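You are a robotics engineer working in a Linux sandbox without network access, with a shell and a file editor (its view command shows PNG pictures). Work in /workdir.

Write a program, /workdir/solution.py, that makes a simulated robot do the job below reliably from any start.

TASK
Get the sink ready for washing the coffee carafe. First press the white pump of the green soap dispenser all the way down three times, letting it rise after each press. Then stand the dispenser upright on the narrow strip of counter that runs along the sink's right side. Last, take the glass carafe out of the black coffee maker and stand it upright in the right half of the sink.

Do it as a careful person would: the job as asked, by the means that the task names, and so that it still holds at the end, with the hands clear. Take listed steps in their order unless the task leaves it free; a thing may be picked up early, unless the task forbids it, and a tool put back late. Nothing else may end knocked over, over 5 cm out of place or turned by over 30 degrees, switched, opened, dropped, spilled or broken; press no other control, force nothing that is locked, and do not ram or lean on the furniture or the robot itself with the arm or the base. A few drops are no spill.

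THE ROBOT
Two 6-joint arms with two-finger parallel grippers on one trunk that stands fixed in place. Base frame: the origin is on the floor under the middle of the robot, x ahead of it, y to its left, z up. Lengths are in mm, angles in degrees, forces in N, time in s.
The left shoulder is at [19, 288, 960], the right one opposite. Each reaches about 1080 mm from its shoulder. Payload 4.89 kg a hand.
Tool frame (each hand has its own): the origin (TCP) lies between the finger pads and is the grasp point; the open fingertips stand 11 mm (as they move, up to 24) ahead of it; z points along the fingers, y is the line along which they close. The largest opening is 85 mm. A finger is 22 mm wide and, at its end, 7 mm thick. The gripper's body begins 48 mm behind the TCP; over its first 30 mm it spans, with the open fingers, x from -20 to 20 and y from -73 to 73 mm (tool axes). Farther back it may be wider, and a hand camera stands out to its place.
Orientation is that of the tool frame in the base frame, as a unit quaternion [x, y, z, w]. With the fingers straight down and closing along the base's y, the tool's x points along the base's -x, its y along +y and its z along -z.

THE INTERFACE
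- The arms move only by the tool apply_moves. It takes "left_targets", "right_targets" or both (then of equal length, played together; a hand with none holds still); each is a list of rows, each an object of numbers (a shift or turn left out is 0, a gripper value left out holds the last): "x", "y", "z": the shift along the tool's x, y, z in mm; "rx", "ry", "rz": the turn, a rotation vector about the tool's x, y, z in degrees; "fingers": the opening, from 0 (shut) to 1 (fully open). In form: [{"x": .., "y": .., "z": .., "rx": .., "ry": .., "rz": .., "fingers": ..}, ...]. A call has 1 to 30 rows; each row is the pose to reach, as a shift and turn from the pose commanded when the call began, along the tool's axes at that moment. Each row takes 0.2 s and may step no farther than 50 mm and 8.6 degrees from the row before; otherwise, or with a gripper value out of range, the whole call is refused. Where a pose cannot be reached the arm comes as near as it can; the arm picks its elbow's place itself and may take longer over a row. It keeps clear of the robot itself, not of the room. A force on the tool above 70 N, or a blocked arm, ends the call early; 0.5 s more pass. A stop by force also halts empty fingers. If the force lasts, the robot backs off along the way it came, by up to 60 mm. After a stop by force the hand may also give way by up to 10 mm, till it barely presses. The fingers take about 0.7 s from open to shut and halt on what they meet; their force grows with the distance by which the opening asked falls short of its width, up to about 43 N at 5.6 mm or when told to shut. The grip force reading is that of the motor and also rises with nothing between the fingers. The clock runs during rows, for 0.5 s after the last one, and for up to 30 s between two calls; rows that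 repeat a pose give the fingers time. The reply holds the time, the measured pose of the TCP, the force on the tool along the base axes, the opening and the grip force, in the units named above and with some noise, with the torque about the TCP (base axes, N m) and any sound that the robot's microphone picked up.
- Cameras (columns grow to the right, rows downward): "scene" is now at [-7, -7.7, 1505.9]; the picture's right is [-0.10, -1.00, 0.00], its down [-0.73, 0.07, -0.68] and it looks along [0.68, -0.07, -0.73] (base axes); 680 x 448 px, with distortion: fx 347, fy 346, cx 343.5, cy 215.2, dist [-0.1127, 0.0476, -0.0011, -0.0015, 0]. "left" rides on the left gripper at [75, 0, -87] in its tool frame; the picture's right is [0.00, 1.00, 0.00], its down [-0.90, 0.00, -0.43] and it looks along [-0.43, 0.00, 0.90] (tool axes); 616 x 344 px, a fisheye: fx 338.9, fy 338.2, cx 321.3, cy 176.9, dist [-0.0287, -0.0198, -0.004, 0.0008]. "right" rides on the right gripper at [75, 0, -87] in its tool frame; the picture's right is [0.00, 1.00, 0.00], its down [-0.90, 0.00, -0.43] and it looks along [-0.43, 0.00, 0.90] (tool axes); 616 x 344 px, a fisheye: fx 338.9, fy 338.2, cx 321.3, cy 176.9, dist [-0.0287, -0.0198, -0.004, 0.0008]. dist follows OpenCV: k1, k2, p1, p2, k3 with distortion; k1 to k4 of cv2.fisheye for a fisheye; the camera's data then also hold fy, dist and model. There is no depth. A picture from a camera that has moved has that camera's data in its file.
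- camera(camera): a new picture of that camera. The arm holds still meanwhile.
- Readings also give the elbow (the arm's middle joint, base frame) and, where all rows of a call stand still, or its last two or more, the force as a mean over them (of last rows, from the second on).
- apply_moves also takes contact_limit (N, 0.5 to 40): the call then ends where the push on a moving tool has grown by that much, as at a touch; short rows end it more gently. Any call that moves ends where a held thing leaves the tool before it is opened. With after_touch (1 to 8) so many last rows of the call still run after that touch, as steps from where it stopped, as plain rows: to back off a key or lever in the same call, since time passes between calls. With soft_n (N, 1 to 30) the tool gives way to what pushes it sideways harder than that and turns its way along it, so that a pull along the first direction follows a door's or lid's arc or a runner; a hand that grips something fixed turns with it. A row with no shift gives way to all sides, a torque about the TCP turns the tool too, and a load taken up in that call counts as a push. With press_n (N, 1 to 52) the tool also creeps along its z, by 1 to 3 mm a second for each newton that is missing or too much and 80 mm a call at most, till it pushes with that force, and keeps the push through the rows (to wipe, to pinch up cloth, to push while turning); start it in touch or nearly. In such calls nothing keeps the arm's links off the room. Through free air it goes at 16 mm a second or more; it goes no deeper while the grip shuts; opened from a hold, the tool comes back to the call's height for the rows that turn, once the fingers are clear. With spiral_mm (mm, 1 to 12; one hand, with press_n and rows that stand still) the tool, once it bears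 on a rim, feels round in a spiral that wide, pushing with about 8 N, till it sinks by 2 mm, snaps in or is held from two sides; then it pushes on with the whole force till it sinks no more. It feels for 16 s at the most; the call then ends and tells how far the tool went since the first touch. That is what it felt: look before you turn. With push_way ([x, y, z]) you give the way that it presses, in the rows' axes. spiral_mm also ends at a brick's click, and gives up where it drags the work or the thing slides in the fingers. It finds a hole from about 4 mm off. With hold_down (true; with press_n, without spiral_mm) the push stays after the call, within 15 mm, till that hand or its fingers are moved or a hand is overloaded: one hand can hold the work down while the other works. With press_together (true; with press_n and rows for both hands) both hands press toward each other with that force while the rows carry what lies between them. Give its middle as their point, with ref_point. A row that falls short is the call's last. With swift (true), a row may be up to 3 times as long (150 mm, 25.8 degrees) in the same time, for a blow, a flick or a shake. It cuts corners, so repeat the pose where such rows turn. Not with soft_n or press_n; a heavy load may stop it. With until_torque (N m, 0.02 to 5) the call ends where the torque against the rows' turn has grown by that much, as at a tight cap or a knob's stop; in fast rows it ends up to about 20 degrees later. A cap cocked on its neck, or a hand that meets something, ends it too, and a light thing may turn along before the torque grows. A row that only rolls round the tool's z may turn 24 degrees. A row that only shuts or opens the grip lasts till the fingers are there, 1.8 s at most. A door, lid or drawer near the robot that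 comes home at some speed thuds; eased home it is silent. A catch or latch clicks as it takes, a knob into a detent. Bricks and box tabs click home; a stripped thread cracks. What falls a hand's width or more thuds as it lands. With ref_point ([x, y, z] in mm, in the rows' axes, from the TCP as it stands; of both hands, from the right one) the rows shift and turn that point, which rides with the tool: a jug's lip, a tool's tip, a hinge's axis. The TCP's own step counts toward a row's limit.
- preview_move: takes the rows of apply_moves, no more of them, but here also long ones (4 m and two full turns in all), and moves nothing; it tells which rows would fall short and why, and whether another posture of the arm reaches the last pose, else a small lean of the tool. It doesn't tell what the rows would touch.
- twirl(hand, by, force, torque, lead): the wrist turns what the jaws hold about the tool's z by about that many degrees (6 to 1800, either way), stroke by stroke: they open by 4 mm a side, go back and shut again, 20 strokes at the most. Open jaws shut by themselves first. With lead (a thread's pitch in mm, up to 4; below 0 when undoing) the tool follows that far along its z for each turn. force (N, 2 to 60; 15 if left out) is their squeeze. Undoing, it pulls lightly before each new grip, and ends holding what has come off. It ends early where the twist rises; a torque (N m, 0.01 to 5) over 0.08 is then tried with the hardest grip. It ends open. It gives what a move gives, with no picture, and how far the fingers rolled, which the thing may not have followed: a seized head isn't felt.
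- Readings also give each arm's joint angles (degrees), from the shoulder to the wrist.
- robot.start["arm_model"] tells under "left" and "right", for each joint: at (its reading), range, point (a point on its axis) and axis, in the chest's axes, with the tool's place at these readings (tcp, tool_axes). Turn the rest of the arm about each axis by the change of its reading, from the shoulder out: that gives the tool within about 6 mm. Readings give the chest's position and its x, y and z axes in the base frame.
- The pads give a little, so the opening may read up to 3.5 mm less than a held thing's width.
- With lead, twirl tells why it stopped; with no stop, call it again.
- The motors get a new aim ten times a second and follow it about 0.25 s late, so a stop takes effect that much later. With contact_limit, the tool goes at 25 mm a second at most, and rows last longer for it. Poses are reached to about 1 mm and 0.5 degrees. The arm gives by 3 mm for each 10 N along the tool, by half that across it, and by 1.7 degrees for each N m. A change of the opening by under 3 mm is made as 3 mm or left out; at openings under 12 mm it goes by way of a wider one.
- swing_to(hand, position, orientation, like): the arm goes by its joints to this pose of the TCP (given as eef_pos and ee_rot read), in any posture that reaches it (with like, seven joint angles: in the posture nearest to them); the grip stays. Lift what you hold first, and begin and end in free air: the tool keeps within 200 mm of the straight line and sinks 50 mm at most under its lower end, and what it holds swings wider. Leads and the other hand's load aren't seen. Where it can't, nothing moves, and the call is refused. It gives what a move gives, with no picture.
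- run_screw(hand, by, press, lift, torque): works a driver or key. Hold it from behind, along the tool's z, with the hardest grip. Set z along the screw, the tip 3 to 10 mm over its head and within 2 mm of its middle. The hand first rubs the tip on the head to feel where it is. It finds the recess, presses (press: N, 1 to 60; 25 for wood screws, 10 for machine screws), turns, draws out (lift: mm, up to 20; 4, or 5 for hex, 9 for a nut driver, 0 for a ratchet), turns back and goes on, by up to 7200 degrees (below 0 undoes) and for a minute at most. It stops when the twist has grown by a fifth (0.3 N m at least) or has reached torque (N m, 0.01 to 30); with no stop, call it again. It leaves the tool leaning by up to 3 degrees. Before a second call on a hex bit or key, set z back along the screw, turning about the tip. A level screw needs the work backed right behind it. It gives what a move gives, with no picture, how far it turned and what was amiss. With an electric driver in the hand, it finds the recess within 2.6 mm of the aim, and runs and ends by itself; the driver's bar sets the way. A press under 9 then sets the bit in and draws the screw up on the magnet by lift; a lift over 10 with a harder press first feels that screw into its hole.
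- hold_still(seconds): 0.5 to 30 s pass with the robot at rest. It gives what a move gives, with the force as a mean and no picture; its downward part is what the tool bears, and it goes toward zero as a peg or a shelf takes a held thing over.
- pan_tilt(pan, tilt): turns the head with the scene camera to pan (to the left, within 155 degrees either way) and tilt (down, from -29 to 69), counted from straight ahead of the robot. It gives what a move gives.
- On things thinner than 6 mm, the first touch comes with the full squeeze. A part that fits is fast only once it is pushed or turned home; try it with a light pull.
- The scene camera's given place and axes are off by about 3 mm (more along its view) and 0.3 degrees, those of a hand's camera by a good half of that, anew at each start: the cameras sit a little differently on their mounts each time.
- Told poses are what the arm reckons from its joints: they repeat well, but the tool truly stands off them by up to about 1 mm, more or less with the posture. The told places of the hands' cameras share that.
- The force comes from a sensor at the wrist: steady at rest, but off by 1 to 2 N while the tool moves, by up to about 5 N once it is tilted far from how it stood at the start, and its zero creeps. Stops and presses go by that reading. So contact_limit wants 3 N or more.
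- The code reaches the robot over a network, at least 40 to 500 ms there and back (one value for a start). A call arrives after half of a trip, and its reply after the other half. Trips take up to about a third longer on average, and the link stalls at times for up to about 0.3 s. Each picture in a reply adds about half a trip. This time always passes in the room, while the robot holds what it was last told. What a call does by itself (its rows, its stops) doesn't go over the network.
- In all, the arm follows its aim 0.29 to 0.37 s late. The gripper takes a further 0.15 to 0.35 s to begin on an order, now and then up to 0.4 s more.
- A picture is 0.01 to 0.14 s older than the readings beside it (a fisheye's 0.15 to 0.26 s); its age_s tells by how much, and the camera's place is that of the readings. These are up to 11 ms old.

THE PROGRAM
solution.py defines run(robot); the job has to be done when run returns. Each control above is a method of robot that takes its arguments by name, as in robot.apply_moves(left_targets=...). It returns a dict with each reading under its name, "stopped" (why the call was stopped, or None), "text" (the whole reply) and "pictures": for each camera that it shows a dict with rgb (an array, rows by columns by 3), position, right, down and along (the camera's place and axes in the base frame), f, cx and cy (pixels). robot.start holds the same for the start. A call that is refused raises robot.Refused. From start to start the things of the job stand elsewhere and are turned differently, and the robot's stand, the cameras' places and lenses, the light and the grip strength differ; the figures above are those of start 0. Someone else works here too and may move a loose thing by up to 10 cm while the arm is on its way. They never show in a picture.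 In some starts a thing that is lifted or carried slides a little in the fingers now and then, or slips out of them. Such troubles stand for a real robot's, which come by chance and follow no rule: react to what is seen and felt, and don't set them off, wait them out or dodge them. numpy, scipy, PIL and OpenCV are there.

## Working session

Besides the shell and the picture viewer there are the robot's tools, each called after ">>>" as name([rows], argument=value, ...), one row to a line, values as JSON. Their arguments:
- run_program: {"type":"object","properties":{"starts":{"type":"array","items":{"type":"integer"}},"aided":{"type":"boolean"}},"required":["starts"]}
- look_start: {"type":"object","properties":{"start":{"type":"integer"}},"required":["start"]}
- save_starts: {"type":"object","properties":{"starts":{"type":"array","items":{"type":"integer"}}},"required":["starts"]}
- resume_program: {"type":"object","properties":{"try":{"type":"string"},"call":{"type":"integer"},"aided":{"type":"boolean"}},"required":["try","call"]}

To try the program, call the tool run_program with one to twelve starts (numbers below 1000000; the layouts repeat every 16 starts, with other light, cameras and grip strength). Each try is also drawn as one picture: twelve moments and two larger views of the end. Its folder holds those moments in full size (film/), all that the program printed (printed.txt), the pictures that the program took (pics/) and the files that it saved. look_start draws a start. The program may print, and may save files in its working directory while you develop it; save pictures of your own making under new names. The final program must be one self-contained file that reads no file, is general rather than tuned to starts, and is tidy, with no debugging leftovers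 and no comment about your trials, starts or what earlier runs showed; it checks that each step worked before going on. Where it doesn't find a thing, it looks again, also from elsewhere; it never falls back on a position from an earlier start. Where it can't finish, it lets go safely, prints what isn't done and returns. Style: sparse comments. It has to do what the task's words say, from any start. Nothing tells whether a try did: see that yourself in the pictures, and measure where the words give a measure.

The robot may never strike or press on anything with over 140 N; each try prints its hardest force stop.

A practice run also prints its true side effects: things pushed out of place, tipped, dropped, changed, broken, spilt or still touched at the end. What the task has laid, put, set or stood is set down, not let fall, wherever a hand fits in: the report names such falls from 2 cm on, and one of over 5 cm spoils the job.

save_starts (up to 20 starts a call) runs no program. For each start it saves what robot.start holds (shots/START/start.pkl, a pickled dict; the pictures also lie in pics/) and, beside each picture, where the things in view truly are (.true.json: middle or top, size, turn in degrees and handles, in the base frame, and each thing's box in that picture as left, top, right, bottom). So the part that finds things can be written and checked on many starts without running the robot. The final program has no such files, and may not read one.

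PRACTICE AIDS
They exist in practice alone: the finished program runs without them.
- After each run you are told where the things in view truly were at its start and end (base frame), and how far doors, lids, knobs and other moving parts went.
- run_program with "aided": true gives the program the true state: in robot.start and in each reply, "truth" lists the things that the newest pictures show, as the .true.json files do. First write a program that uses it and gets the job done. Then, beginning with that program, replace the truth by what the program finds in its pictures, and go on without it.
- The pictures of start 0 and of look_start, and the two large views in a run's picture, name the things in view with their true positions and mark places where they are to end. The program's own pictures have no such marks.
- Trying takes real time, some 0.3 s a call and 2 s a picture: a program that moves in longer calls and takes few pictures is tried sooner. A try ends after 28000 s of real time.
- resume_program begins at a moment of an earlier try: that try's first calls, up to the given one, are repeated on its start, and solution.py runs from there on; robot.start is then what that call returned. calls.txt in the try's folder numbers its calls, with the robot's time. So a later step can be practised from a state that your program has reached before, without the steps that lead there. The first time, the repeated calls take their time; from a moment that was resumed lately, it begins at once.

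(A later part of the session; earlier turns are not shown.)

>>> run_program(starts=[216,217,218,219,220,221,222,223], aided=false)

```text
start 216: the program ran to its end; ended at 205 s after 84 calls; force stops 0; side effects: none; picture: runs/036_start216/film.png
truly, at the start (base frame, mm): soap dispenser pump middle [683.0, 675.0, 918.0], slid to -0.0 (shut 0.0, open 13.0); soap dispenser middle [684.0, 665.0, 828.0], turned -86.0 degrees; sink counter top [530.0, 465.0, 910.0], turned -90.0 degrees; coffee carafe middle [727.0, 185.0, 997.0], turned -177.0 degrees; kitchen sink top [590.0, 689.0, 760.0], turned -90.0 degrees; lid middle [825.0, 472.0, 1153.0], turned -75.0 degrees; paper towel roll middle [775.0, 355.0, 1057.0], turned -90.0 degrees; lid middle [830.0, 585.0, 1096.0], turned -80.0 degrees; coffee maker lid middle [765.0, 156.0, 1161.0], turned to -0.0 degrees (shut 0.0, open 58.0); soap refill bottle middle [825.0, 472.0, 1034.0], turned -75.0 degrees; dish soap bottle middle [830.0, 585.0, 1007.0], turned -80.0 degrees; drip coffee maker plug middle [882.0, 432.0, 1255.0], turned -90.0 degrees; outlet test button middle [896.0, 462.0, 1267.0], slid to -0.0 (shut 0.0, open 3.0)
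truly, at the end (base frame, mm): soap dispenser pump middle [630.0, 470.0, 1068.0], slid to -0.0 (shut 0.0, open 13.0); soap dispenser middle [630.0, 460.0, 978.0], turned -91.0 degrees; sink counter top [530.0, 465.0, 910.0], turned -90.0 degrees; coffee carafe middle [583.0, 707.0, 815.0], turned 121.0 degrees; kitchen sink top [590.0, 689.0, 760.0], turned -90.0 degrees; lid middle [825.0, 472.0, 1153.0], turned -75.0 degrees; lid middle [830.0, 585.0, 1096.0], turned -80.0 degrees; paper towel roll middle [775.0, 355.0, 1057.0], turned -90.0 degrees; soap refill bottle middle [825.0, 472.0, 1034.0], turned -75.0 degrees; drip coffee maker plug middle [882.0, 432.0, 1255.0], turned -90.0 degrees; dish soap bottle middle [830.0, 585.0, 1007.0], turned -80.0 degrees; outlet reset button middle [898.0, 462.0, 1243.0], slid to 3.0 (shut 0.0, open 3.0); outlet test button middle [896.0, 462.0, 1267.0], slid to -0.0 (shut 0.0, open 3.0); drip coffee maker cord middle [846.0, 332.0, 1055.0]; sink stopper middle [832.0, 700.0, 932.0], turned -90.0 degrees; coffee maker switch middle [711.0, 256.0, 927.0], turned to -0.0 degrees (shut 0.0, open 14.0)
truly, parts that move: soap dispenser pump slides from 0 (shut) to 13 (open) mm: -0 at the start, -0 to 13 on the way, -0 at the end; coffee maker lid turns from 0 (shut) to 58 (open) degrees: -0 at the start, -0 to -0 on the way, -0 at the end; outlet test button slides from 0 (shut) to 3 (open) mm: -0 at the start, -0 to -0 on the way, -0 at the end; faucet lever turns from 0 (shut) to 28 (open) degrees: -0 at the start, -0 to -0 on the way, -0 at the end; coffee maker switch turns from 0 (shut) to 14 (open) degrees: -0 at the start, -0 to -0 on the way, -0 at the end; outlet reset button slides from 0 (shut) to 3 (open) mm: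 3 at the start, 3 to 3 on the way, 3 at the end
Done.

start 217: the program ran to its end; ended at 196 s after 82 calls; force stops 0; side effects: none; picture: runs/036_start217/film.png
truly, at the start (base frame, mm): soap dispenser pump middle [582.0, 659.0, 918.0], slid to -0.0 (shut 0.0, open 13.0); soap dispenser middle [587.0, 651.0, 828.0], turned -56.0 degrees; sink counter top [580.0, 465.0, 910.0], turned -90.0 degrees; coffee carafe middle [777.0, 185.0, 997.0], turned -177.0 degrees
truly, at the end (base frame, mm): soap dispenser pump middle [677.0, 471.0, 1068.0], slid to -0.0 (shut 0.0, open 13.0); soap dispenser middle [681.0, 462.0, 978.0], turned -70.0 degrees; sink counter top [580.0, 465.0, 910.0], turned -90.0 degrees; coffee carafe middle [630.0, 706.0, 815.0], turned 120.0 degrees; kitchen sink top [640.0, 689.0, 760.0], turned -90.0 degrees; lid middle [875.0, 472.0, 1153.0], turned -75.0 degrees; lid middle [880.0, 585.0, 1096.0], turned -80.0 degrees; paper towel roll middle [825.0, 355.0, 1057.0], turned -90.0 degrees; soap refill bottle middle [875.0, 472.0, 1034.0], turned -75.0 degrees; drip coffee maker plug middle [932.0, 432.0, 1255.0], turned -90.0 degrees; dish soap bottle middle [880.0, 585.0, 1007.0], turned -80.0 degrees; outlet reset button middle [948.0, 462.0, 1243.0], slid to 3.0 (shut 0.0, open 3.0); outlet test button middle [946.0, 462.0, 1267.0], slid to -0.0 (shut 0.0, open 3.0); drip coffee maker cord middle [896.0, 332.0, 1055.0]; sink stopper middle [882.0, 700.0, 932.0], turned -90.0 degrees; coffee maker switch middle [761.0, 256.0, 927.0], turned to -0.0 degrees (shut 0.0, open 14.0)
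truly, parts that move: soap dispenser pump slides from 0 (shut) to 13 (open) mm: -0 at the start, -0 to 13 on the way, -0 at the end; faucet lever turns from 0 (shut) to 28 (open) degrees: -0 at the start, -0 to -0 on the way, -0 at the end; coffee maker switch turns from 0 (shut) to 14 (open) degrees: -0 at the start, -0 to -0 on the way, -0 at the end; coffee maker lid turns from 0 (shut) to 58 (open) degrees: -0 at the start, -0 to -0 on the way, -0 at the end; outlet reset button slides from 0 (shut) to 3 (open) mm: 3 at the start, 3 to 3 on the way, 3 at the end; outlet test button slides from 0 (shut) to 3 (open) mm: -0 at the start, -0 to -0 on the way, -0 at the end
Done.

start 218: the program ran to its end; ended at 189 s after 84 calls; force stops 0; side effects: none; picture: runs/036_start218/film.png
truly, at the start (base frame, mm): soap dispenser pump middle [562.0, 679.0, 918.0], slid to -0.0 (shut 0.0, open 13.0); soap dispenser middle [572.0, 681.0, 828.0], turned 11.0 degrees; sink counter top [580.0, 465.0, 910.0], turned -90.0 degrees; coffee carafe middle [777.0, 185.0, 997.0], turned -177.0 degrees; kitchen sink top [640.0, 689.0, 760.0], turned -90.0 degrees; lid middle [875.0, 472.0, 1153.0], turned -75.0 degrees; paper towel roll middle [825.0, 355.0, 1057.0], turned -90.0 degrees; lid middle [880.0, 585.0, 1096.0], turned -80.0 degrees; coffee maker lid middle [815.0, 156.0, 1161.0], turned to -0.0 degrees (shut 0.0, open 58.0)
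truly, at the end (base frame, mm): soap dispenser pump middle [671.0, 460.0, 1068.0], slid to -0.0 (shut 0.0, open 13.0); soap dispenser middle [681.0, 460.0, 978.0], turned 0.0 degrees; sink counter top [580.0, 465.0, 910.0], turned -90.0 degrees; coffee carafe middle [630.0, 705.0, 815.0], turned 120.0 degrees; kitchen sink top [640.0, 689.0, 760.0], turned -90.0 degrees; lid middle [875.0, 472.0, 1153.0], turned -75.0 degrees; lid middle [880.0, 585.0, 1096.0], turned -80.0 degrees; paper towel roll middle [825.0, 355.0, 1057.0], turned -90.0 degrees; soap refill bottle middle [875.0, 472.0, 1034.0], turned -75.0 degrees; drip coffee maker plug middle [932.0, 432.0, 1255.0], turned -90.0 degrees; dish soap bottle middle [880.0, 585.0, 1007.0], turned -80.0 degrees; outlet reset button middle [948.0, 462.0, 1243.0], slid to 3.0 (shut 0.0, open 3.0); outlet test button middle [946.0, 462.0, 1267.0], slid to -0.0 (shut 0.0, open 3.0); drip coffee maker cord middle [896.0, 332.0, 1055.0]; sink stopper middle [882.0, 700.0, 932.0], turned -90.0 degrees; coffee maker switch middle [761.0, 256.0, 927.0], turned to -0.0 degrees (shut 0.0, open 14.0)
truly, parts that move: soap dispenser pump slides from 0 (shut) to 13 (open) mm: -0 at the start, -0 to 13 on the way, -0 at the end; coffee maker lid turns from 0 (shut) to 58 (open) degrees: -0 at the start, -0 to -0 on the way, -0 at the end; faucet lever turns from 0 (shut) to 28 (open) degrees: -0 at the start, -0 to -0 on the way, -0 at the end; coffee maker switch turns from 0 (shut) to 14 (open) degrees: -0 at the start, -0 to -0 on the way, -0 at the end; outlet test button slides from 0 (shut) to 3 (open) mm: -0 at the start, -0 to -0 on the way, -0 at the end; outlet reset button slides from 0 (shut) to 3 (open) mm: 3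 at the start, 3 to 3 on the way, 3 at the end
Done.

start 219: the program ran to its end; ended at 231 s after 91 calls; force stops 0; side effects: none; picture: runs/036_start219/film.png
truly, at the start (base frame, mm): soap dispenser pump middle [972.0, -27.0, 918.0], slid to -0.0 (shut 0.0, open 13.0); soap dispenser middle [964.0, -22.0, 828.0], turned 145.0 degrees; sink counter top [774.0, -117.0, 910.0], turned -135.0 degrees; coffee carafe middle [716.0, -454.0, 997.0], turned 138.0 degrees; kitchen sink top [975.0, -1.0, 760.0], turned -135.0 degrees; coffee maker lid middle [722.0, -501.0, 1161.0], turned to -0.0 degrees (shut 0.0, open 58.0); drip coffee maker middle [722.0, -499.0, 1032.0], turned 163.0 degrees; coffee maker switch middle [754.0, -392.0, 927.0], turned to -0.0 degrees (shut 0.0, open 14.0); paper towel roll middle [870.0, -368.0, 1057.0], turned -135.0 degrees
truly, at the end (base frame, mm): soap dispenser pump middle [849.0, -195.0, 1068.0], slid to -0.0 (shut 0.0, open 13.0); soap dispenser middle [842.0, -188.0, 978.0], turned 133.0 degrees; sink counter top [774.0, -117.0, 910.0], turned -135.0 degrees; coffee carafe middle [995.0, -40.0, 815.0], turned 116.0 degrees; kitchen sink top [975.0, -1.0, 760.0], turned -135.0 degrees; paper towel roll middle [870.0, -368.0, 1057.0], turned -135.0 degrees; lid middle [988.0, -320.0, 1153.0], turned -120.0 degrees; lid middle [1071.0, -244.0, 1096.0], turned -125.0 degrees; soap refill bottle middle [988.0, -320.0, 1034.0], turned -120.0 degrees; dish soap bottle middle [1071.0, -244.0, 1007.0], turned -125.0 degrees; coffee maker switch middle [754.0, -392.0, 927.0], turned to -0.0 degrees (shut 0.0, open 14.0); drip coffee maker cord middle [904.0, -433.0, 1055.0]; drip coffee maker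 plug middle [1000.0, -389.0, 1255.0], turned -135.0 degrees; outlet test button middle [1031.0, -378.0, 1267.0], slid to -0.0 (shut 0.0, open 3.0); coffee maker lid middle [722.0, -501.0, 1161.0], turned to -0.0 degrees (shut 0.0, open 58.0)
truly, parts that move: soap dispenser pump slides from 0 (shut) to 13 (open) mm: -0 at the start, -0 to 13 on the way, -0 at the end; coffee maker lid turns from 0 (shut) to 58 (open) degrees: -0 at the start, -0 to -0 on the way, -0 at the end; coffee maker switch turns from 0 (shut) to 14 (open) degrees: -0 at the start, -0 to -0 on the way, -0 at the end; faucet lever turns from 0 (shut) to 28 (open) degrees: -0 at the start, -0 to -0 on the way, -0 at the end; outlet test button slides from 0 (shut) to 3 (open) mm: -0 at the start, -0 to -0 on the way, -0 at the end; outlet reset button slides from 0 (shut) to 3 (open) mm: 3 at the start, 3 to 3 on the way, 3 at the end
Done.

start 220: the program ran to its end; ended at 212 s after 90 calls; force stops 0; side effects: none; picture: runs/036_start220/film.png
truly, at the start (base frame, mm): soap dispenser pump middle [891.0, 62.0, 918.0], slid to -0.0 (shut 0.0, open 13.0); soap dispenser middle [895.0, 71.0, 828.0], turned 66.0 degrees; sink counter top [774.0, -117.0, 910.0], turned -135.0 degrees; coffee carafe middle [716.0, -454.0, 997.0], turned 138.0 degrees; kitchen sink top [975.0, -1.0, 760.0], turned -135.0 degrees; coffee maker lid middle [722.0, -501.0, 1161.0], turned to -0.0 degrees (shut 0.0, open 58.0); drip coffee maker middle [722.0, -499.0, 1032.0], turned 163.0 degrees; coffee maker switch middle [754.0, -392.0, 927.0], turned to -0.0 degrees (shut 0.0, open 14.0); paper towel roll middle [870.0, -368.0, 1057.0], turned -135.0 degrees
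truly, at the end (base frame, mm): soap dispenser pump middle [814.0, -172.0, 1068.0], slid to -0.0 (shut 0.0, open 13.0); soap dispenser middle [813.0, -162.0, 978.0], turned 95.0 degrees; sink counter top [774.0, -117.0, 910.0], turned -135.0 degrees; coffee carafe middle [994.0, -38.0, 815.0], turned 116.0 degrees; kitchen sink top [975.0, -1.0, 760.0], turned -135.0 degrees; lid middle [988.0, -320.0, 1153.0], turned -120.0 degrees; paper towel roll middle [870.0, -368.0, 1057.0], turned -135.0 degrees; lid middle [1071.0, -244.0, 1096.0], turned -125.0 degrees; soap refill bottle middle [988.0, -320.0, 1034.0], turned -120.0 degrees; dish soap bottle middle [1071.0, -244.0, 1007.0], turned -125.0 degrees; coffee maker switch middle [754.0, -392.0, 927.0], turned to -0.0 degrees (shut 0.0, open 14.0)
truly, parts that move: soap dispenser pump slides from 0 (shut) to 13 (open) mm: -0 at the start, -0 to 13 on the way, -0 at the end; coffee maker lid turns from 0 (shut) to 58 (open) degrees: -0 at the start, -0 to -0 on the way, -0 at the end; coffee maker switch turns from 0 (shut) to 14 (open) degrees: -0 at the start, -0 to -0 on the way, -0 at the end; faucet lever turns from 0 (shut) to 28 (open) degrees: -0 at the start, -0 to -0 on the way, -0 at the end
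Done.

start 221: the program ran to its end; ended at 188 s after 87 calls; force stops 0; side effects: none; picture: runs/036_start221/film.png
truly, at the start (base frame, mm): soap dispenser pump middle [967.0, 5.0, 918.0], slid to -0.0 (shut 0.0, open 13.0); soap dispenser middle [957.0, 4.0, 828.0], turned -176.0 degrees; sink counter top [704.0, -46.0, 910.0], turned -135.0 degrees; coffee carafe middle [645.0, -383.0, 997.0], turned 138.0 degrees; kitchen sink top [904.0, 70.0, 760.0], turned -135.0 degrees; coffee maker lid middle [651.0, -430.0, 1161.0], turned to -0.0 degrees (shut 0.0, open 58.0); drip coffee maker middle [651.0, -429.0, 1032.0], turned 163.0 degrees; coffee maker switch middle [684.0, -321.0, 927.0], turned to -0.0 degrees (shut 0.0, open 14.0); paper towel roll middle [799.0, -297.0, 1057.0], turned -135.0 degrees
truly, at the end (base frame, mm): soap dispenser pump middle [782.0, -120.0, 1068.0], slid to -0.0 (shut 0.0, open 13.0); soap dispenser middle [772.0, -119.0, 978.0], turned 176.0 degrees; sink counter top [704.0, -46.0, 910.0], turned -135.0 degrees; coffee carafe middle [932.0, 61.0, 815.0], turned 95.0 degrees; kitchen sink top [904.0, 70.0, 760.0], turned -135.0 degrees; lid middle [917.0, -249.0, 1153.0], turned -120.0 degrees; paper towel roll middle [799.0, -297.0, 1057.0], turned -135.0 degrees; lid middle [1001.0, -173.0, 1096.0], turned -125.0 degrees; coffee maker lid middle [651.0, -430.0, 1161.0], turned to -0.0 degrees (shut 0.0, open 58.0); soap refill bottle middle [917.0, -249.0, 1034.0], turned -120.0 degrees; dish soap bottle middle [1001.0, -173.0, 1007.0], turned -125.0 degrees; drip coffee maker plug middle [929.0, -318.0, 1255.0], turned -135.0 degrees; drip coffee maker cord middle [833.0, -363.0,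 1055.0]; coffee maker switch middle [684.0, -321.0, 927.0], turned to -0.0 degrees (shut 0.0, open 14.0); drip coffee maker middle [651.0, -429.0, 1032.0], turned 163.0 degrees; outlet test button middle [960.0, -307.0, 1267.0], slid to -0.0 (shut 0.0, open 3.0)
truly, parts that move: soap dispenser pump slides from 0 (shut) to 13 (open) mm: -0 at the start, -0 to 13 on the way, -0 at the end; coffee maker lid turns from 0 (shut) to 58 (open) degrees: -0 at the start, -0 to -0 on the way, -0 at the end; coffee maker switch turns from 0 (shut) to 14 (open) degrees: -0 at the start, -0 to -0 on the way, -0 at the end; faucet lever turns from 0 (shut) to 28 (open) degrees: -0 at the start, -0 to -0 on the way, -0 at the end; outlet test button slides from 0 (shut) to 3 (open) mm: -0 at the start, -0 to -0 on the way, -0 at the end
Done.

start 222: the program ran to its end; ended at 193 s after 87 calls; force stops 0; side effects: none; picture: runs/036_start222/film.png
truly, at the start (base frame, mm): soap dispenser pump middle [1013.0, 144.0, 918.0], slid to -0.0 (shut 0.0, open 13.0); soap dispenser middle [1022.0, 139.0, 828.0], turned -29.0 degrees; sink counter top [774.0, -46.0, 910.0], turned -135.0 degrees; coffee carafe middle [716.0, -383.0, 997.0], turned 138.0 degrees; kitchen sink top [975.0, 70.0, 760.0], turned -135.0 degrees; coffee maker lid middle [722.0, -430.0, 1161.0], turned to -0.0 degrees (shut 0.0, open 58.0); drip coffee maker middle [722.0, -429.0, 1032.0], turned 163.0 degrees; coffee maker switch middle [754.0, -321.0, 927.0], turned to -0.0 degrees (shut 0.0, open 14.0)
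truly, at the end (base frame, mm): soap dispenser pump middle [836.0, -107.0, 1068.0], slid to -0.0 (shut 0.0, open 13.0); soap dispenser middle [844.0, -113.0, 978.0], turned -34.0 degrees; sink counter top [774.0, -46.0, 910.0], turned -135.0 degrees; coffee carafe middle [1008.0, 47.0, 815.0], turned 115.0 degrees; kitchen sink top [975.0, 70.0, 760.0], turned -135.0 degrees; paper towel roll middle [870.0, -297.0, 1057.0], turned -135.0 degrees; lid middle [988.0, -249.0, 1153.0], turned -120.0 degrees; lid middle [1071.0, -173.0, 1096.0], turned -125.0 degrees; coffee maker lid middle [722.0, -430.0, 1161.0], turned to -0.0 degrees (shut 0.0, open 58.0); soap refill bottle middle [988.0, -249.0, 1034.0], turned -120.0 degrees; dish soap bottle middle [1071.0, -173.0, 1007.0], turned -125.0 degrees; coffee maker switch middle [754.0, -321.0, 927.0], turned to -0.0 degrees (shut 0.0, open 14.0); drip coffee maker middle [722.0, -429.0, 1032.0], turned 163.0 degrees; small skillet middle [633.0, -682.0, 1229.0], turned -135.0 degrees; drip coffee maker cord middle [904.0, -363.0, 1055.0]; drip coffee maker plug middle [1000.0, -318.0, 1255.0], turned -135.0 degrees
truly, parts that move: soap dispenser pump slides from 0 (shut) to 13 (open) mm: -0 at the start, -0 to 13 on the way, -0 at the end; coffee maker lid turns from 0 (shut) to 58 (open) degrees: -0 at the start, -0 to -0 on the way, -0 at the end; coffee maker switch turns from 0 (shut) to 14 (open) degrees: -0 at the start, -0 to -0 on the way, -0 at the end; faucet lever turns from 0 (shut) to 28 (open) degrees: -0 at the start, -0 to -0 on the way, -0 at the end; outlet reset button slides from 0 (shut) to 3 (open) mm: 3 at the start, 3 to 3 on the way, 3 at the end; outlet test button slides from 0 (shut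) to 3 (open) mm: -0 at the start, -0 to -0 on the way, -0 at the end
Done.

start 223: the program ran to its end; ended at 215 s after 93 calls; force stops 0; side effects: none; picture: runs/036_start223/film.png
truly, at the start (base frame, mm): soap dispenser pump middle [932.0, 83.0, 918.0], slid to -0.0 (shut 0.0, open 13.0); soap dispenser middle [931.0, 93.0, 828.0], turned 97.0 degrees; sink counter top [739.0, -152.0, 910.0], turned -135.0 degrees; coffee carafe middle [681.0, -489.0, 997.0], turned 138.0 degrees; kitchen sink top [940.0, -36.0, 760.0], turned -135.0 degrees; coffee maker lid middle [687.0, -536.0, 1161.0], turned to -0.0 degrees (shut 0.0, open 58.0); drip coffee maker middle [686.0, -535.0, 1032.0], turned 163.0 degrees; coffee maker switch middle [719.0, -427.0, 927.0], turned to -0.0 degrees (shut 0.0, open 14.0); paper towel roll middle [834.0, -403.0, 1057.0], turned -135.0 degrees
truly, at the end (base frame, mm): soap dispenser pump middle [784.0, -207.0, 1068.0], slid to -0.0 (shut 0.0, open 13.0); soap dispenser middle [779.0, -198.0, 978.0], turned 119.0 degrees; sink counter top [739.0, -152.0, 910.0], turned -135.0 degrees; coffee carafe middle [939.0, -44.0, 815.0], turned 96.0 degrees; kitchen sink top [940.0, -36.0, 760.0], turned -135.0 degrees; paper towel roll middle [834.0, -403.0, 1057.0], turned -135.0 degrees; lid middle [953.0, -355.0, 1153.0], turned -120.0 degrees; lid middle [1036.0, -279.0, 1096.0], turned -125.0 degrees; soap refill bottle middle [953.0, -355.0, 1034.0], turned -120.0 degrees; coffee maker switch middle [719.0, -427.0, 927.0], turned to -0.0 degrees (shut 0.0, open 14.0); dish soap bottle middle [1036.0, -279.0, 1007.0], turned -125.0 degrees; small skillet middle [597.0, -788.0, 1229.0], turned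 -135.0 degrees; drip coffee maker cord middle [869.0, -469.0, 1055.0]
truly, parts that move: soap dispenser pump slides from 0 (shut) to 13 (open) mm: -0 at the start, -0 to 13 on the way, -0 at the end; coffee maker lid turns from 0 (shut) to 58 (open) degrees: -0 at the start, -0 to -0 on the way, -0 at the end; coffee maker switch turns from 0 (shut) to 14 (open) degrees: -0 at the start, -0 to -0 on the way, -0 at the end; mug cabinet right door turns from 0 (shut) to 105 (open) degrees: 0 at the start, 0 to 0 on the way, 0 at the end; faucet lever turns from 0 (shut) to 28 (open) degrees: -0 at the start, -0 to -0 on the way, -0 at the end
Done.
```

>>> run_program(starts=[224,225,226,227,228,229,230,231], aided=false)

```text
start 224: the program ran to its end; ended at 197 s after 88 calls; force stops 0; side effects: none; picture: runs/037_start224/film.png
truly, at the start (base frame, mm): soap dispenser pump middle [939.0, 86.0, 918.0], slid to -0.0 (shut 0.0, open 13.0); soap dispenser middle [941.0, 96.0, 828.0], turned 78.0 degrees; sink counter top [704.0, -46.0, 910.0], turned -135.0 degrees; coffee carafe middle [645.0, -383.0, 997.0], turned 138.0 degrees; kitchen sink top [904.0, 70.0, 760.0], turned -135.0 degrees; coffee maker lid middle [651.0, -430.0, 1161.0], turned to -0.0 degrees (shut 0.0, open 58.0); drip coffee maker middle [651.0, -429.0, 1032.0], turned 163.0 degrees; paper towel roll middle [799.0, -297.0, 1057.0], turned -135.0 degrees; coffee maker switch middle [684.0, -321.0, 927.0], turned to -0.0 degrees (shut 0.0, open 14.0)
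truly, at the end (base frame, mm): soap dispenser pump middle [766.0, -127.0, 1068.0], slid to -0.0 (shut 0.0, open 13.0); soap dispenser middle [770.0, -118.0, 978.0], turned 64.0 degrees; sink counter top [704.0, -46.0, 910.0], turned -135.0 degrees; coffee carafe middle [930.0, 61.0, 815.0], turned 96.0 degrees; kitchen sink top [904.0, 70.0, 760.0], turned -135.0 degrees; lid middle [917.0, -249.0, 1153.0], turned -120.0 degrees; paper towel roll middle [799.0, -297.0, 1057.0], turned -135.0 degrees; lid middle [1001.0, -173.0, 1096.0], turned -125.0 degrees; coffee maker lid middle [651.0, -430.0, 1161.0], turned to -0.0 degrees (shut 0.0, open 58.0); soap refill bottle middle [917.0, -249.0, 1034.0], turned -120.0 degrees; dish soap bottle middle [1001.0, -173.0, 1007.0], turned -125.0 degrees; drip coffee maker plug middle [929.0, -318.0, 1255.0], turned -135.0 degrees; drip coffee maker cord middle [833.0, -363.0, 1055.0]; drip coffee maker middle [651.0, -429.0, 1032.0], turned 163.0 degrees; coffee maker switch middle [684.0, -321.0, 927.0], turned to -0.0 degrees (shut 0.0, open 14.0); outlet test button middle [960.0, -307.0, 1267.0], slid to -0.0 (shut 0.0, open 3.0)
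truly, parts that move: soap dispenser pump slides from 0 (shut) to 13 (open) mm: -0 at the start, -0 to 13 on the way, -0 at the end; coffee maker lid turns from 0 (shut) to 58 (open) degrees: -0 at the start, -0 to -0 on the way, -0 at the end; coffee maker switch turns from 0 (shut) to 14 (open) degrees: -0 at the start, -0 to -0 on the way, -0 at the end; faucet lever turns from 0 (shut) to 28 (open) degrees: -0 at the start, -0 to -0 on the way, -0 at the end; outlet test button slides from 0 (shut) to 3 (open) mm: -0 at the start, -0 to -0 on the way, -0 at the end
Done.

start 225: the program ran to its end; ended at 229 s after 91 calls; force stops 0; side effects: none; picture: runs/037_start225/film.png
truly, at the start (base frame, mm): soap dispenser pump middle [949.0, 85.0, 918.0], slid to -0.0 (shut 0.0, open 13.0); soap dispenser middle [940.0, 81.0, 828.0], turned -152.0 degrees; sink counter top [739.0, -81.0, 910.0], turned -135.0 degrees; coffee carafe middle [681.0, -419.0, 997.0], turned 138.0 degrees; kitchen sink top [940.0, 35.0, 760.0], turned -135.0 degrees; coffee maker lid middle [687.0, -466.0, 1161.0], turned to -0.0 degrees (shut 0.0, open 58.0)
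truly, at the end (base frame, mm): soap dispenser pump middle [820.0, -164.0, 1068.0], slid to -0.0 (shut 0.0, open 13.0); soap dispenser middle [811.0, -159.0, 978.0], turned 152.0 degrees; sink counter top [739.0, -81.0, 910.0], turned -135.0 degrees; coffee carafe middle [982.0, 8.0, 815.0], turned 154.0 degrees; kitchen sink top [940.0, 35.0, 760.0], turned -135.0 degrees; paper towel roll middle [834.0, -332.0, 1057.0], turned -135.0 degrees; lid middle [953.0, -285.0, 1153.0], turned -120.0 degrees; coffee maker lid middle [687.0, -466.0, 1161.0], turned to -0.0 degrees (shut 0.0, open 58.0); lid middle [1036.0, -208.0, 1096.0], turned -125.0 degrees; soap refill bottle middle [953.0, -285.0, 1034.0], turned -120.0 degrees; coffee maker switch middle [719.0, -356.0, 927.0], turned to -0.0 degrees (shut 0.0, open 14.0); drip coffee maker middle [686.0, -464.0, 1032.0], turned 163.0 degrees; drip coffee maker cord middle [869.0, -398.0, 1055.0]; dish soap bottle middle [1036.0, -208.0, 1007.0], turned -125.0 degrees; drip coffee maker plug middle [965.0, -354.0, 1255.0], turned -135.0 degrees; small skillet middle [597.0, -717.0, 1229.0], turned -135.0 degrees
truly, parts that move: soap dispenser pump slides from 0 (shut) to 13 (open) mm: -0 at the start, -0 to 13 on the way, -0 at the end; coffee maker lid turns from 0 (shut) to 58 (open) degrees: -0 at the start, -0 to -0 on the way, -0 at the end; coffee maker switch turns from 0 (shut) to 14 (open) degrees: -0 at the start, -0 to -0 on the way, -0 at the end; faucet lever turns from 0 (shut) to 28 (open) degrees: -0 at the start, -0 to -0 on the way, -0 at the end; outlet reset button slides from 0 (shut) to 3 (open) mm: 3 at the start, 3 to 3 on the way, 3 at the end; outlet test button slides from 0 (shut) to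 3 (open) mm: -0 at the start, -0 to -0 on the way, -0 at the end
Done.

start 226: the program ran to its end; ended at 190 s after 83 calls; force stops 0; side effects: none; picture: runs/037_start226/film.png
truly, at the start (base frame, mm): soap dispenser pump middle [588.0, 724.0, 918.0], slid to -0.0 (shut 0.0, open 13.0); soap dispenser middle [582.0, 716.0, 828.0], turned -126.0 degrees; sink counter top [530.0, 465.0, 910.0], turned -90.0 degrees; coffee carafe middle [727.0, 185.0, 997.0], turned -177.0 degrees; kitchen sink top [590.0, 689.0, 760.0], turned -90.0 degrees; coffee maker lid middle [765.0, 156.0, 1161.0], turned to -0.0 degrees (shut 0.0, open 58.0); paper towel roll middle [775.0, 355.0, 1057.0], turned -90.0 degrees
truly, at the end (base frame, mm): soap dispenser pump middle [636.0, 469.0, 1068.0], slid to -0.0 (shut 0.0, open 13.0); soap dispenser middle [630.0, 461.0, 978.0], turned -130.0 degrees; sink counter top [530.0, 465.0, 910.0], turned -90.0 degrees; coffee carafe middle [579.0, 702.0, 815.0], turned 120.0 degrees; kitchen sink top [590.0, 689.0, 760.0], turned -90.0 degrees; lid middle [825.0, 472.0, 1153.0], turned -75.0 degrees; lid middle [830.0, 585.0, 1096.0], turned -80.0 degrees; paper towel roll middle [775.0, 355.0, 1057.0], turned -90.0 degrees; soap refill bottle middle [825.0, 472.0, 1034.0], turned -75.0 degrees; drip coffee maker plug middle [882.0, 432.0, 1255.0], turned -90.0 degrees; dish soap bottle middle [830.0, 585.0, 1007.0], turned -80.0 degrees; outlet reset button middle [898.0, 462.0, 1243.0], slid to 3.0 (shut 0.0, open 3.0); outlet test button middle [896.0, 462.0, 1267.0], slid to -0.0 (shut 0.0, open 3.0); drip coffee maker cord middle [846.0, 332.0, 1055.0]; sink stopper middle [832.0, 700.0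, 932.0], turned -90.0 degrees; coffee maker switch middle [711.0, 256.0, 927.0], turned to -0.0 degrees (shut 0.0, open 14.0)
truly, parts that move: soap dispenser pump slides from 0 (shut) to 13 (open) mm: -0 at the start, -0 to 13 on the way, -0 at the end; coffee maker lid turns from 0 (shut) to 58 (open) degrees: -0 at the start, -0 to -0 on the way, -0 at the end; faucet lever turns from 0 (shut) to 28 (open) degrees: -0 at the start, -0 to -0 on the way, -0 at the end; coffee maker switch turns from 0 (shut) to 14 (open) degrees: -0 at the start, -0 to -0 on the way, -0 at the end; outlet reset button slides from 0 (shut) to 3 (open) mm: 3 at the start, 3 to 3 on the way, 3 at the end; outlet test button slides from 0 (shut) to 3 (open) mm: -0 at the start, -0 to -0 on the way, -0 at the end
Done.

start 227: the program ran to its end; ended at 192 s after 84 calls; force stops 0; side effects: none; picture: runs/037_start227/film.png
truly, at the start (base frame, mm): soap dispenser pump middle [693.0, 734.0, 918.0], slid to -0.0 (shut 0.0, open 13.0); soap dispenser middle [683.0, 736.0, 828.0], turned 172.0 degrees; sink counter top [580.0, 465.0, 910.0], turned -90.0 degrees; coffee carafe middle [777.0, 185.0, 997.0], turned -177.0 degrees; kitchen sink top [640.0, 689.0, 760.0], turned -90.0 degrees; lid middle [875.0, 472.0, 1153.0], turned -75.0 degrees; lid middle [880.0, 585.0, 1096.0], turned -80.0 degrees; paper towel roll middle [825.0, 355.0, 1057.0], turned -90.0 degrees; dish soap bottle middle [880.0, 585.0, 1007.0], turned -80.0 degrees; soap refill bottle middle [875.0, 472.0, 1034.0], turned -75.0 degrees; drip coffee maker plug middle [932.0, 432.0, 1255.0], turned -90.0 degrees
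truly, at the end (base frame, mm): soap dispenser pump middle [690.0, 457.0, 1068.0], slid to -0.0 (shut 0.0, open 13.0); soap dispenser middle [681.0, 461.0, 978.0], turned 160.0 degrees; sink counter top [580.0, 465.0, 910.0], turned -90.0 degrees; coffee carafe middle [631.0, 704.0, 815.0], turned 121.0 degrees; kitchen sink top [640.0, 689.0, 760.0], turned -90.0 degrees; lid middle [875.0, 472.0, 1153.0], turned -75.0 degrees; lid middle [880.0, 585.0, 1096.0], turned -80.0 degrees; paper towel roll middle [825.0, 355.0, 1057.0], turned -90.0 degrees; soap refill bottle middle [875.0, 472.0, 1034.0], turned -75.0 degrees; drip coffee maker plug middle [932.0, 432.0, 1255.0], turned -90.0 degrees; dish soap bottle middle [880.0, 585.0, 1007.0], turned -80.0 degrees; outlet reset button middle [948.0, 462.0, 1243.0], slid to 3.0 (shut 0.0, open 3.0); outlet test button middle [946.0, 462.0, 1267.0], slid to -0.0 (shut 0.0, open 3.0); drip coffee maker cord middle [896.0, 332.0, 1055.0]; sink stopper middle [882.0, 700.0, 932.0], turned -90.0 degrees; coffee maker switch middle [761.0, 256.0, 927.0], turned to -0.0 degrees (shut 0.0, open 14.0)
truly, parts that move: soap dispenser pump slides from 0 (shut) to 13 (open) mm: -0 at the start, -0 to 13 on the way, -0 at the end; faucet lever turns from 0 (shut) to 28 (open) degrees: -0 at the start, -0 to -0 on the way, -0 at the end; coffee maker switch turns from 0 (shut) to 14 (open) degrees: -0 at the start, -0 to -0 on the way, -0 at the end; coffee maker lid turns from 0 (shut) to 58 (open) degrees: -0 at the start, -0 to -0 on the way, -0 at the end; outlet reset button slides from 0 (shut) to 3 (open) mm: 3 at the start, 3 to 3 on the way, 3 at the end; outlet test button slides from 0 (shut) to 3 (open) mm: -0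 at the start, -0 to -0 on the way, -0 at the end
Done.

start 228: the program ran to its end; ended at 192 s after 89 calls; force stops 0; side effects: none; picture: runs/037_start228/film.png
truly, at the start (base frame, mm): soap dispenser pump middle [925.0, 69.0, 918.0], slid to -0.0 (shut 0.0, open 13.0); soap dispenser middle [915.0, 67.0, 828.0], turned -168.0 degrees; sink counter top [739.0, -81.0, 910.0], turned -135.0 degrees; coffee carafe middle [681.0, -419.0, 997.0], turned 138.0 degrees; coffee maker lid middle [687.0, -466.0, 1161.0], turned to -0.0 degrees (shut 0.0, open 58.0); drip coffee maker middle [686.0, -464.0, 1032.0], turned 163.0 degrees; coffee maker switch middle [719.0, -356.0, 927.0], turned to -0.0 degrees (shut 0.0, open 14.0)
truly, at the end (base frame, mm): soap dispenser pump middle [816.0, -161.0, 1068.0], slid to -0.0 (shut 0.0, open 13.0); soap dispenser middle [808.0, -155.0, 978.0], turned 145.0 degrees; sink counter top [739.0, -81.0, 910.0], turned -135.0 degrees; coffee carafe middle [963.0, -1.0, 815.0], turned 106.0 degrees; kitchen sink top [940.0, 35.0, 760.0], turned -135.0 degrees; paper towel roll middle [834.0, -332.0, 1057.0], turned -135.0 degrees; lid middle [953.0, -285.0, 1153.0], turned -120.0 degrees; coffee maker lid middle [687.0, -466.0, 1161.0], turned to -0.0 degrees (shut 0.0, open 58.0); lid middle [1036.0, -208.0, 1096.0], turned -125.0 degrees; soap refill bottle middle [953.0, -285.0, 1034.0], turned -120.0 degrees; drip coffee maker middle [686.0, -464.0, 1032.0], turned 163.0 degrees; dish soap bottle middle [1036.0, -208.0, 1007.0], turned -125.0 degrees; coffee maker switch middle [719.0, -356.0, 927.0], turned to -0.0 degrees (shut 0.0, open 14.0); drip coffee maker cord middle [869.0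, -398.0, 1055.0]; drip coffee maker plug middle [965.0, -354.0, 1255.0], turned -135.0 degrees; small skillet middle [597.0, -717.0, 1229.0], turned -135.0 degrees
truly, parts that move: soap dispenser pump slides from 0 (shut) to 13 (open) mm: -0 at the start, -0 to 13 on the way, -0 at the end; coffee maker lid turns from 0 (shut) to 58 (open) degrees: -0 at the start, -0 to -0 on the way, -0 at the end; coffee maker switch turns from 0 (shut) to 14 (open) degrees: -0 at the start, -0 to -0 on the way, -0 at the end; faucet lever turns from 0 (shut) to 28 (open) degrees: -0 at the start, -0 to -0 on the way, -0 at the end; outlet test button slides from 0 (shut) to 3 (open) mm: -0 at the start, -0 to -0 on the way, -0 at the end
Done.

start 229: the program ran to its end; ended at 207 s after 85 calls; force stops 0; side effects: none; picture: runs/037_start229/film.png
truly, at the start (base frame, mm): soap dispenser pump middle [556.0, 710.0, 918.0], slid to -0.0 (shut 0.0, open 13.0); soap dispenser middle [563.0, 704.0, 828.0], turned -39.0 degrees; sink counter top [630.0, 415.0, 910.0], turned -90.0 degrees; coffee carafe middle [827.0, 135.0, 997.0], turned -177.0 degrees; kitchen sink top [690.0, 639.0, 760.0], turned -90.0 degrees
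truly, at the end (base frame, mm): soap dispenser pump middle [725.0, 419.0, 1068.0], slid to -0.0 (shut 0.0, open 13.0); soap dispenser middle [729.0, 410.0, 978.0], turned -63.0 degrees; sink counter top [630.0, 415.0, 910.0], turned -90.0 degrees; coffee carafe middle [681.0, 653.0, 815.0], turned 121.0 degrees; kitchen sink top [690.0, 639.0, 760.0], turned -90.0 degrees; lid middle [925.0, 422.0, 1153.0], turned -75.0 degrees; lid middle [930.0, 535.0, 1096.0], turned -80.0 degrees; paper towel roll middle [875.0, 305.0, 1057.0], turned -90.0 degrees; drip coffee maker plug middle [982.0, 382.0, 1255.0], turned -90.0 degrees; outlet reset button middle [998.0, 412.0, 1243.0], slid to 3.0 (shut 0.0, open 3.0); soap refill bottle middle [925.0, 422.0, 1034.0], turned -75.0 degrees; dish soap bottle middle [930.0, 535.0, 1007.0], turned -80.0 degrees; drip coffee maker cord middle [946.0, 282.0, 1055.0]; coffee maker lid middle [865.0, 106.0, 1161.0], turned to -0.0 degrees (shut 0.0, open 58.0); coffee maker switch middle [811.0, 206.0, 927.0], turned to -0.0 degrees (shut 0.0, open 14.0); sink stopper middle [932.0, 650.0, 932.0], turned -90.0 degrees
truly, parts that move: soap dispenser pump slides from 0 (shut) to 13 (open) mm: -0 at the start, -0 to 13 on the way, -0 at the end; faucet lever turns from 0 (shut) to 28 (open) degrees: -0 at the start, -0 to -0 on the way, -0 at the end; coffee maker switch turns from 0 (shut) to 14 (open) degrees: -0 at the start, -0 to -0 on the way, -0 at the end; coffee maker lid turns from 0 (shut) to 58 (open) degrees: -0 at the start, -0 to -0 on the way, -0 at the end; outlet test button slides from 0 (shut) to 3 (open) mm: -0 at the start, -0 to -0 on the way, -0 at the end; outlet reset button slides from 0 (shut) to 3 (open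) mm: 3 at the start, 3 to 3 on the way, 3 at the end
Done.

start 230: the program ran to its end; ended at 203 s after 85 calls; force stops 0; side effects: none; picture: runs/037_start230/film.png
truly, at the start (base frame, mm): soap dispenser pump middle [637.0, 628.0, 918.0], slid to -0.0 (shut 0.0, open 13.0); soap dispenser middle [642.0, 620.0, 828.0], turned -58.0 degrees; sink counter top [530.0, 415.0, 910.0], turned -90.0 degrees; coffee carafe middle [727.0, 135.0, 997.0], turned -177.0 degrees; kitchen sink top [590.0, 639.0, 760.0], turned -90.0 degrees; coffee maker lid middle [765.0, 106.0, 1161.0], turned to -0.0 degrees (shut 0.0, open 58.0); drip coffee maker middle [763.0, 107.0, 1032.0], turned -152.0 degrees
truly, at the end (base frame, mm): soap dispenser pump middle [627.0, 422.0, 1068.0], slid to -0.0 (shut 0.0, open 13.0); soap dispenser middle [630.0, 412.0, 978.0], turned -70.0 degrees; sink counter top [530.0, 415.0, 910.0], turned -90.0 degrees; coffee carafe middle [579.0, 656.0, 815.0], turned 120.0 degrees; kitchen sink top [590.0, 639.0, 760.0], turned -90.0 degrees; lid middle [825.0, 422.0, 1153.0], turned -75.0 degrees; lid middle [830.0, 535.0, 1096.0], turned -80.0 degrees; paper towel roll middle [775.0, 305.0, 1057.0], turned -90.0 degrees; drip coffee maker plug middle [882.0, 382.0, 1255.0], turned -90.0 degrees; outlet reset button middle [898.0, 412.0, 1243.0], slid to 3.0 (shut 0.0, open 3.0); soap refill bottle middle [825.0, 422.0, 1034.0], turned -75.0 degrees; dish soap bottle middle [830.0, 535.0, 1007.0], turned -80.0 degrees; drip coffee maker cord middle [846.0, 282.0, 1055.0]; coffee maker lid middle [765.0, 106.0, 1161.0], turned to -0.0 degrees (shut 0.0, open 58.0); coffee maker switch middle [711.0, 206.0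, 927.0], turned to -0.0 degrees (shut 0.0, open 14.0); sink stopper middle [832.0, 650.0, 932.0], turned -90.0 degrees
truly, parts that move: soap dispenser pump slides from 0 (shut) to 13 (open) mm: -0 at the start, -0 to 13 on the way, -0 at the end; coffee maker lid turns from 0 (shut) to 58 (open) degrees: -0 at the start, -0 to -0 on the way, -0 at the end; faucet lever turns from 0 (shut) to 28 (open) degrees: -0 at the start, -0 to -0 on the way, -0 at the end; coffee maker switch turns from 0 (shut) to 14 (open) degrees: -0 at the start, -0 to -0 on the way, -0 at the end; outlet reset button slides from 0 (shut) to 3 (open) mm: 3 at the start, 3 to 3 on the way, 3 at the end
Done.

start 231: the program ran to its end; ended at 206 s after 90 calls; force stops 0; side effects: none; picture: runs/037_start231/film.png
truly, at the start (base frame, mm): soap dispenser pump middle [765.0, 744.0, 918.0], slid to -0.0 (shut 0.0, open 13.0); soap dispenser middle [757.0, 750.0, 828.0], turned 145.0 degrees; sink counter top [580.0, 465.0, 910.0], turned -90.0 degrees; coffee carafe middle [777.0, 185.0, 997.0], turned -177.0 degrees; kitchen sink top [640.0, 689.0, 760.0], turned -90.0 degrees; lid middle [875.0, 472.0, 1153.0], turned -75.0 degrees; lid middle [880.0, 585.0, 1096.0], turned -80.0 degrees
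truly, at the end (base frame, mm): soap dispenser pump middle [684.0, 458.0, 1068.0], slid to -0.0 (shut 0.0, open 13.0); soap dispenser middle [678.0, 466.0, 978.0], turned 126.0 degrees; sink counter top [580.0, 465.0, 910.0], turned -90.0 degrees; coffee carafe middle [629.0, 707.0, 815.0], turned 120.0 degrees; kitchen sink top [640.0, 689.0, 760.0], turned -90.0 degrees; lid middle [875.0, 472.0, 1153.0], turned -75.0 degrees; lid middle [880.0, 585.0, 1096.0], turned -80.0 degrees; paper towel roll middle [825.0, 355.0, 1057.0], turned -90.0 degrees; drip coffee maker plug middle [932.0, 432.0, 1255.0], turned -90.0 degrees; outlet reset button middle [948.0, 462.0, 1243.0], slid to 3.0 (shut 0.0, open 3.0); outlet test button middle [946.0, 462.0, 1267.0], slid to -0.0 (shut 0.0, open 3.0); soap refill bottle middle [875.0, 472.0, 1034.0], turned -75.0 degrees; dish soap bottle middle [880.0, 585.0, 1007.0], turned -80.0 degrees; drip coffee maker cord middle [896.0, 332.0, 1055.0]; coffee maker lid middle [815.0, 156.0, 1161.0], turned to -0.0 degrees (shut 0.0, open 58.0); coffee maker switch middle [761.0, 256.0, 927.0], turned to -0.0 degrees (shut 0.0, open 14.0)
truly, parts that move: soap dispenser pump slides from 0 (shut) to 13 (open) mm: -0 at the start, -0 to 13 on the way, -0 at the end; faucet lever turns from 0 (shut) to 28 (open) degrees: -0 at the start, -0 to -0 on the way, -0 at the end; coffee maker switch turns from 0 (shut) to 14 (open) degrees: -0 at the start, -0 to -0 on the way, -0 at the end; outlet test button slides from 0 (shut) to 3 (open) mm: -0 at the start, -0 to -0 on the way, -0 at the end; coffee maker lid turns from 0 (shut) to 58 (open) degrees: -0 at the start, -0 to -0 on the way, -0 at the end; outlet reset button slides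 from 0 (shut) to 3 (open) mm: 3 at the start, 3 to 3 on the way, 3 at the end
Done.
```

View /workdir/runs/036_start223/film.png

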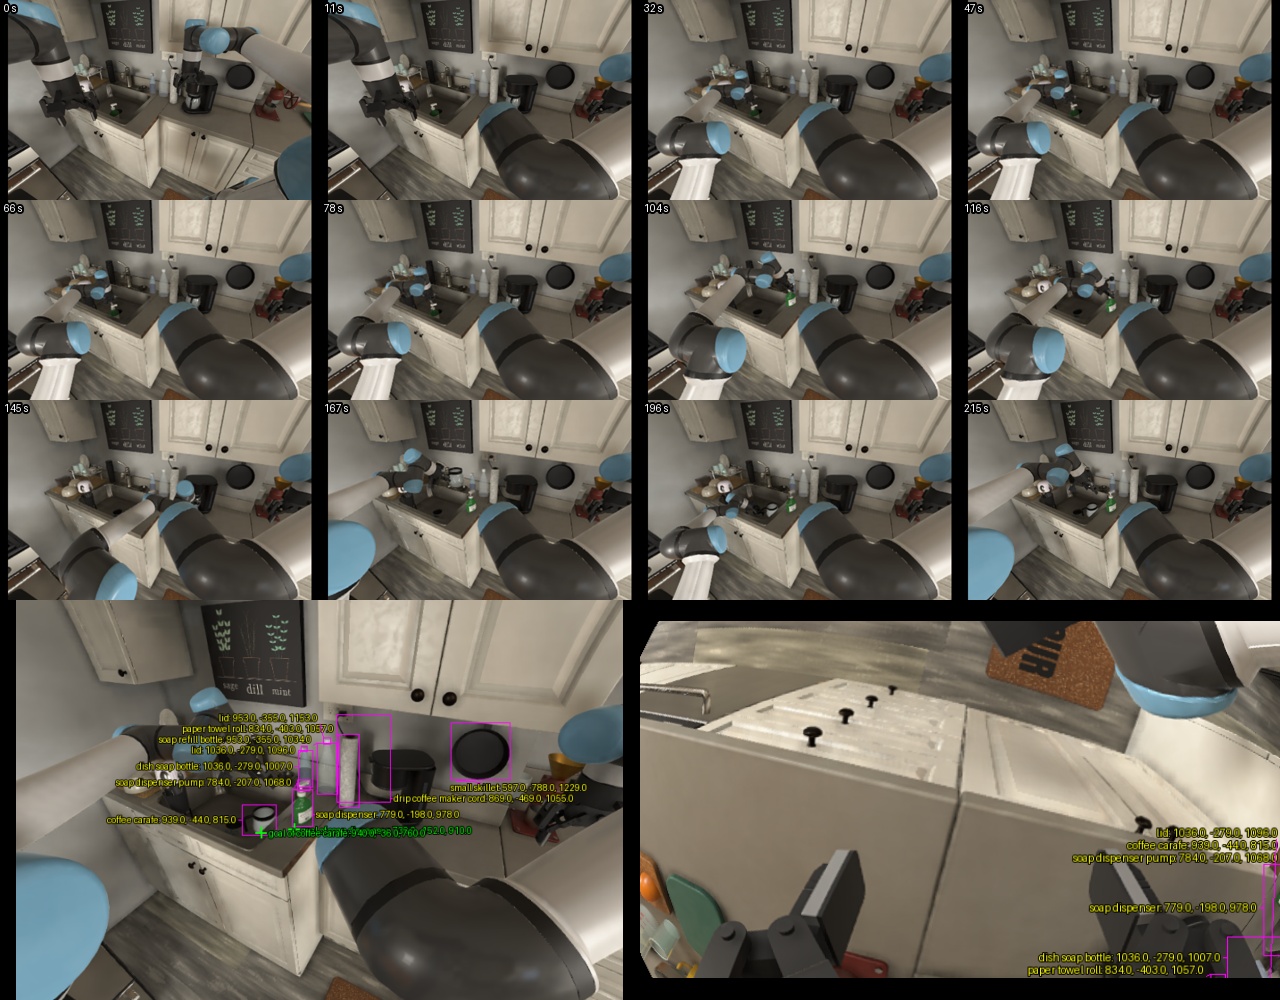

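```bash
cd /workdir/runs; ls 037_start225; cat 037_start225/calls.txt | cut -c1-220 | head -100; ls 037_start225/pics | head -50
```

```text
calls.txt
film
film.png
pics
printed.txt
solution.py
1 7.2 s apply_moves
2 7.6 s camera
3 14.7 s apply_moves
4 15.1 s camera
5 18.9 s apply_moves
6 19.3 s camera
7 23.4 s apply_moves
8 23.8 s camera
9 26.9 s apply_moves
10 28.8 s apply_moves
11 30.8 s apply_moves
12 32.7 s apply_moves
13 34.5 s apply_moves
14 36.5 s apply_moves
15 38.3 s apply_moves
16 41.0 s apply_moves
17 43.9 s hold_still
18 44.3 s camera
19 46.4 s apply_moves
20 46.8 s camera
21 50.0 s apply_moves
22 52.0 s apply_moves
23 53.9 s apply_moves
24 55.8 s apply_moves
25 57.7 s apply_moves
26 59.6 s apply_moves
27 62.3 s apply_moves
28 65.2 s hold_still
29 65.7 s camera
30 67.8 s apply_moves
31 68.2 s camera
32 71.4 s apply_moves
33 73.3 s apply_moves
34 75.2 s apply_moves
35 77.1 s apply_moves
36 79.0 s apply_moves
37 81.0 s apply_moves
38 83.6 s apply_moves
39 86.5 s hold_still
40 87.0 s camera
41 89.7 s apply_moves
42 94.4 s apply_moves
43 94.8 s camera
44 99.9 s apply_moves
45 100.3 s camera
46 102.9 s apply_moves
47 106.9 s apply_moves
48 107.3 s camera
49 111.5 s apply_moves
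50 115.2 s apply_moves
51 116.6 s hold_still
52 121.9 s apply_moves
53 124.3 s apply_moves
54 126.0 s apply_moves
55 127.9 s hold_still
56 129.6 s apply_moves
57 131.5 s hold_still
58 133.2 s apply_moves
59 135.1 s hold_still
60 137.8 s apply_moves
61 139.9 s apply_moves
62 144.4 s apply_moves
63 147.4 s apply_moves
64 147.9 s camera
65 152.7 s apply_moves
66 153.1 s camera
67 157.9 s apply_moves
68 158.2 s camera
69 162.7 s apply_moves
70 163.1 s camera
71 165.7 s apply_moves
72 171.4 s apply_moves
73 177.1 s apply_moves
74 181.2 s apply_moves
75 185.3 s apply_moves
76 186.7 s hold_still
77 192.0 s apply_moves
78 197.3 s apply_moves
79 201.3 s apply_moves
80 203.0 s apply_moves
81 203.4 s camera
82 205.6 s hold_still
83 207.3 s apply_moves
84 209.2 s hold_still
85 211.5 s apply_moves
86 213.6 s apply_moves
87 219.7 s apply_moves
88 222.8 s apply_moves
89 223.2 s camera
90 228.5 s apply_moves
91 228.9 s camera
000_left.json
000_left.png
000_right.json
000_right.png
000_scene.json
000_scene.png
003_scene.json
003_scene.png
006_left.json
006_left.png
008_left.json
008_left.png
011_left.json
011_left.png
024_left.json
024_left.png
027_left.json
027_left.png
039_left.json
039_left.png
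041_left.json
041_left.png
053_left.json
053_left.png
057_left.json
057_left.png
061_left.json
061_left.png
065_left.json
065_left.png
086_left.json
086_left.png
088_left.json
088_left.png
091_left.json
091_left.png
093_left.json
093_left.png
108_left.json
108_left.png
117_left.json
117_left.png
119_left.json
119_left.png
```

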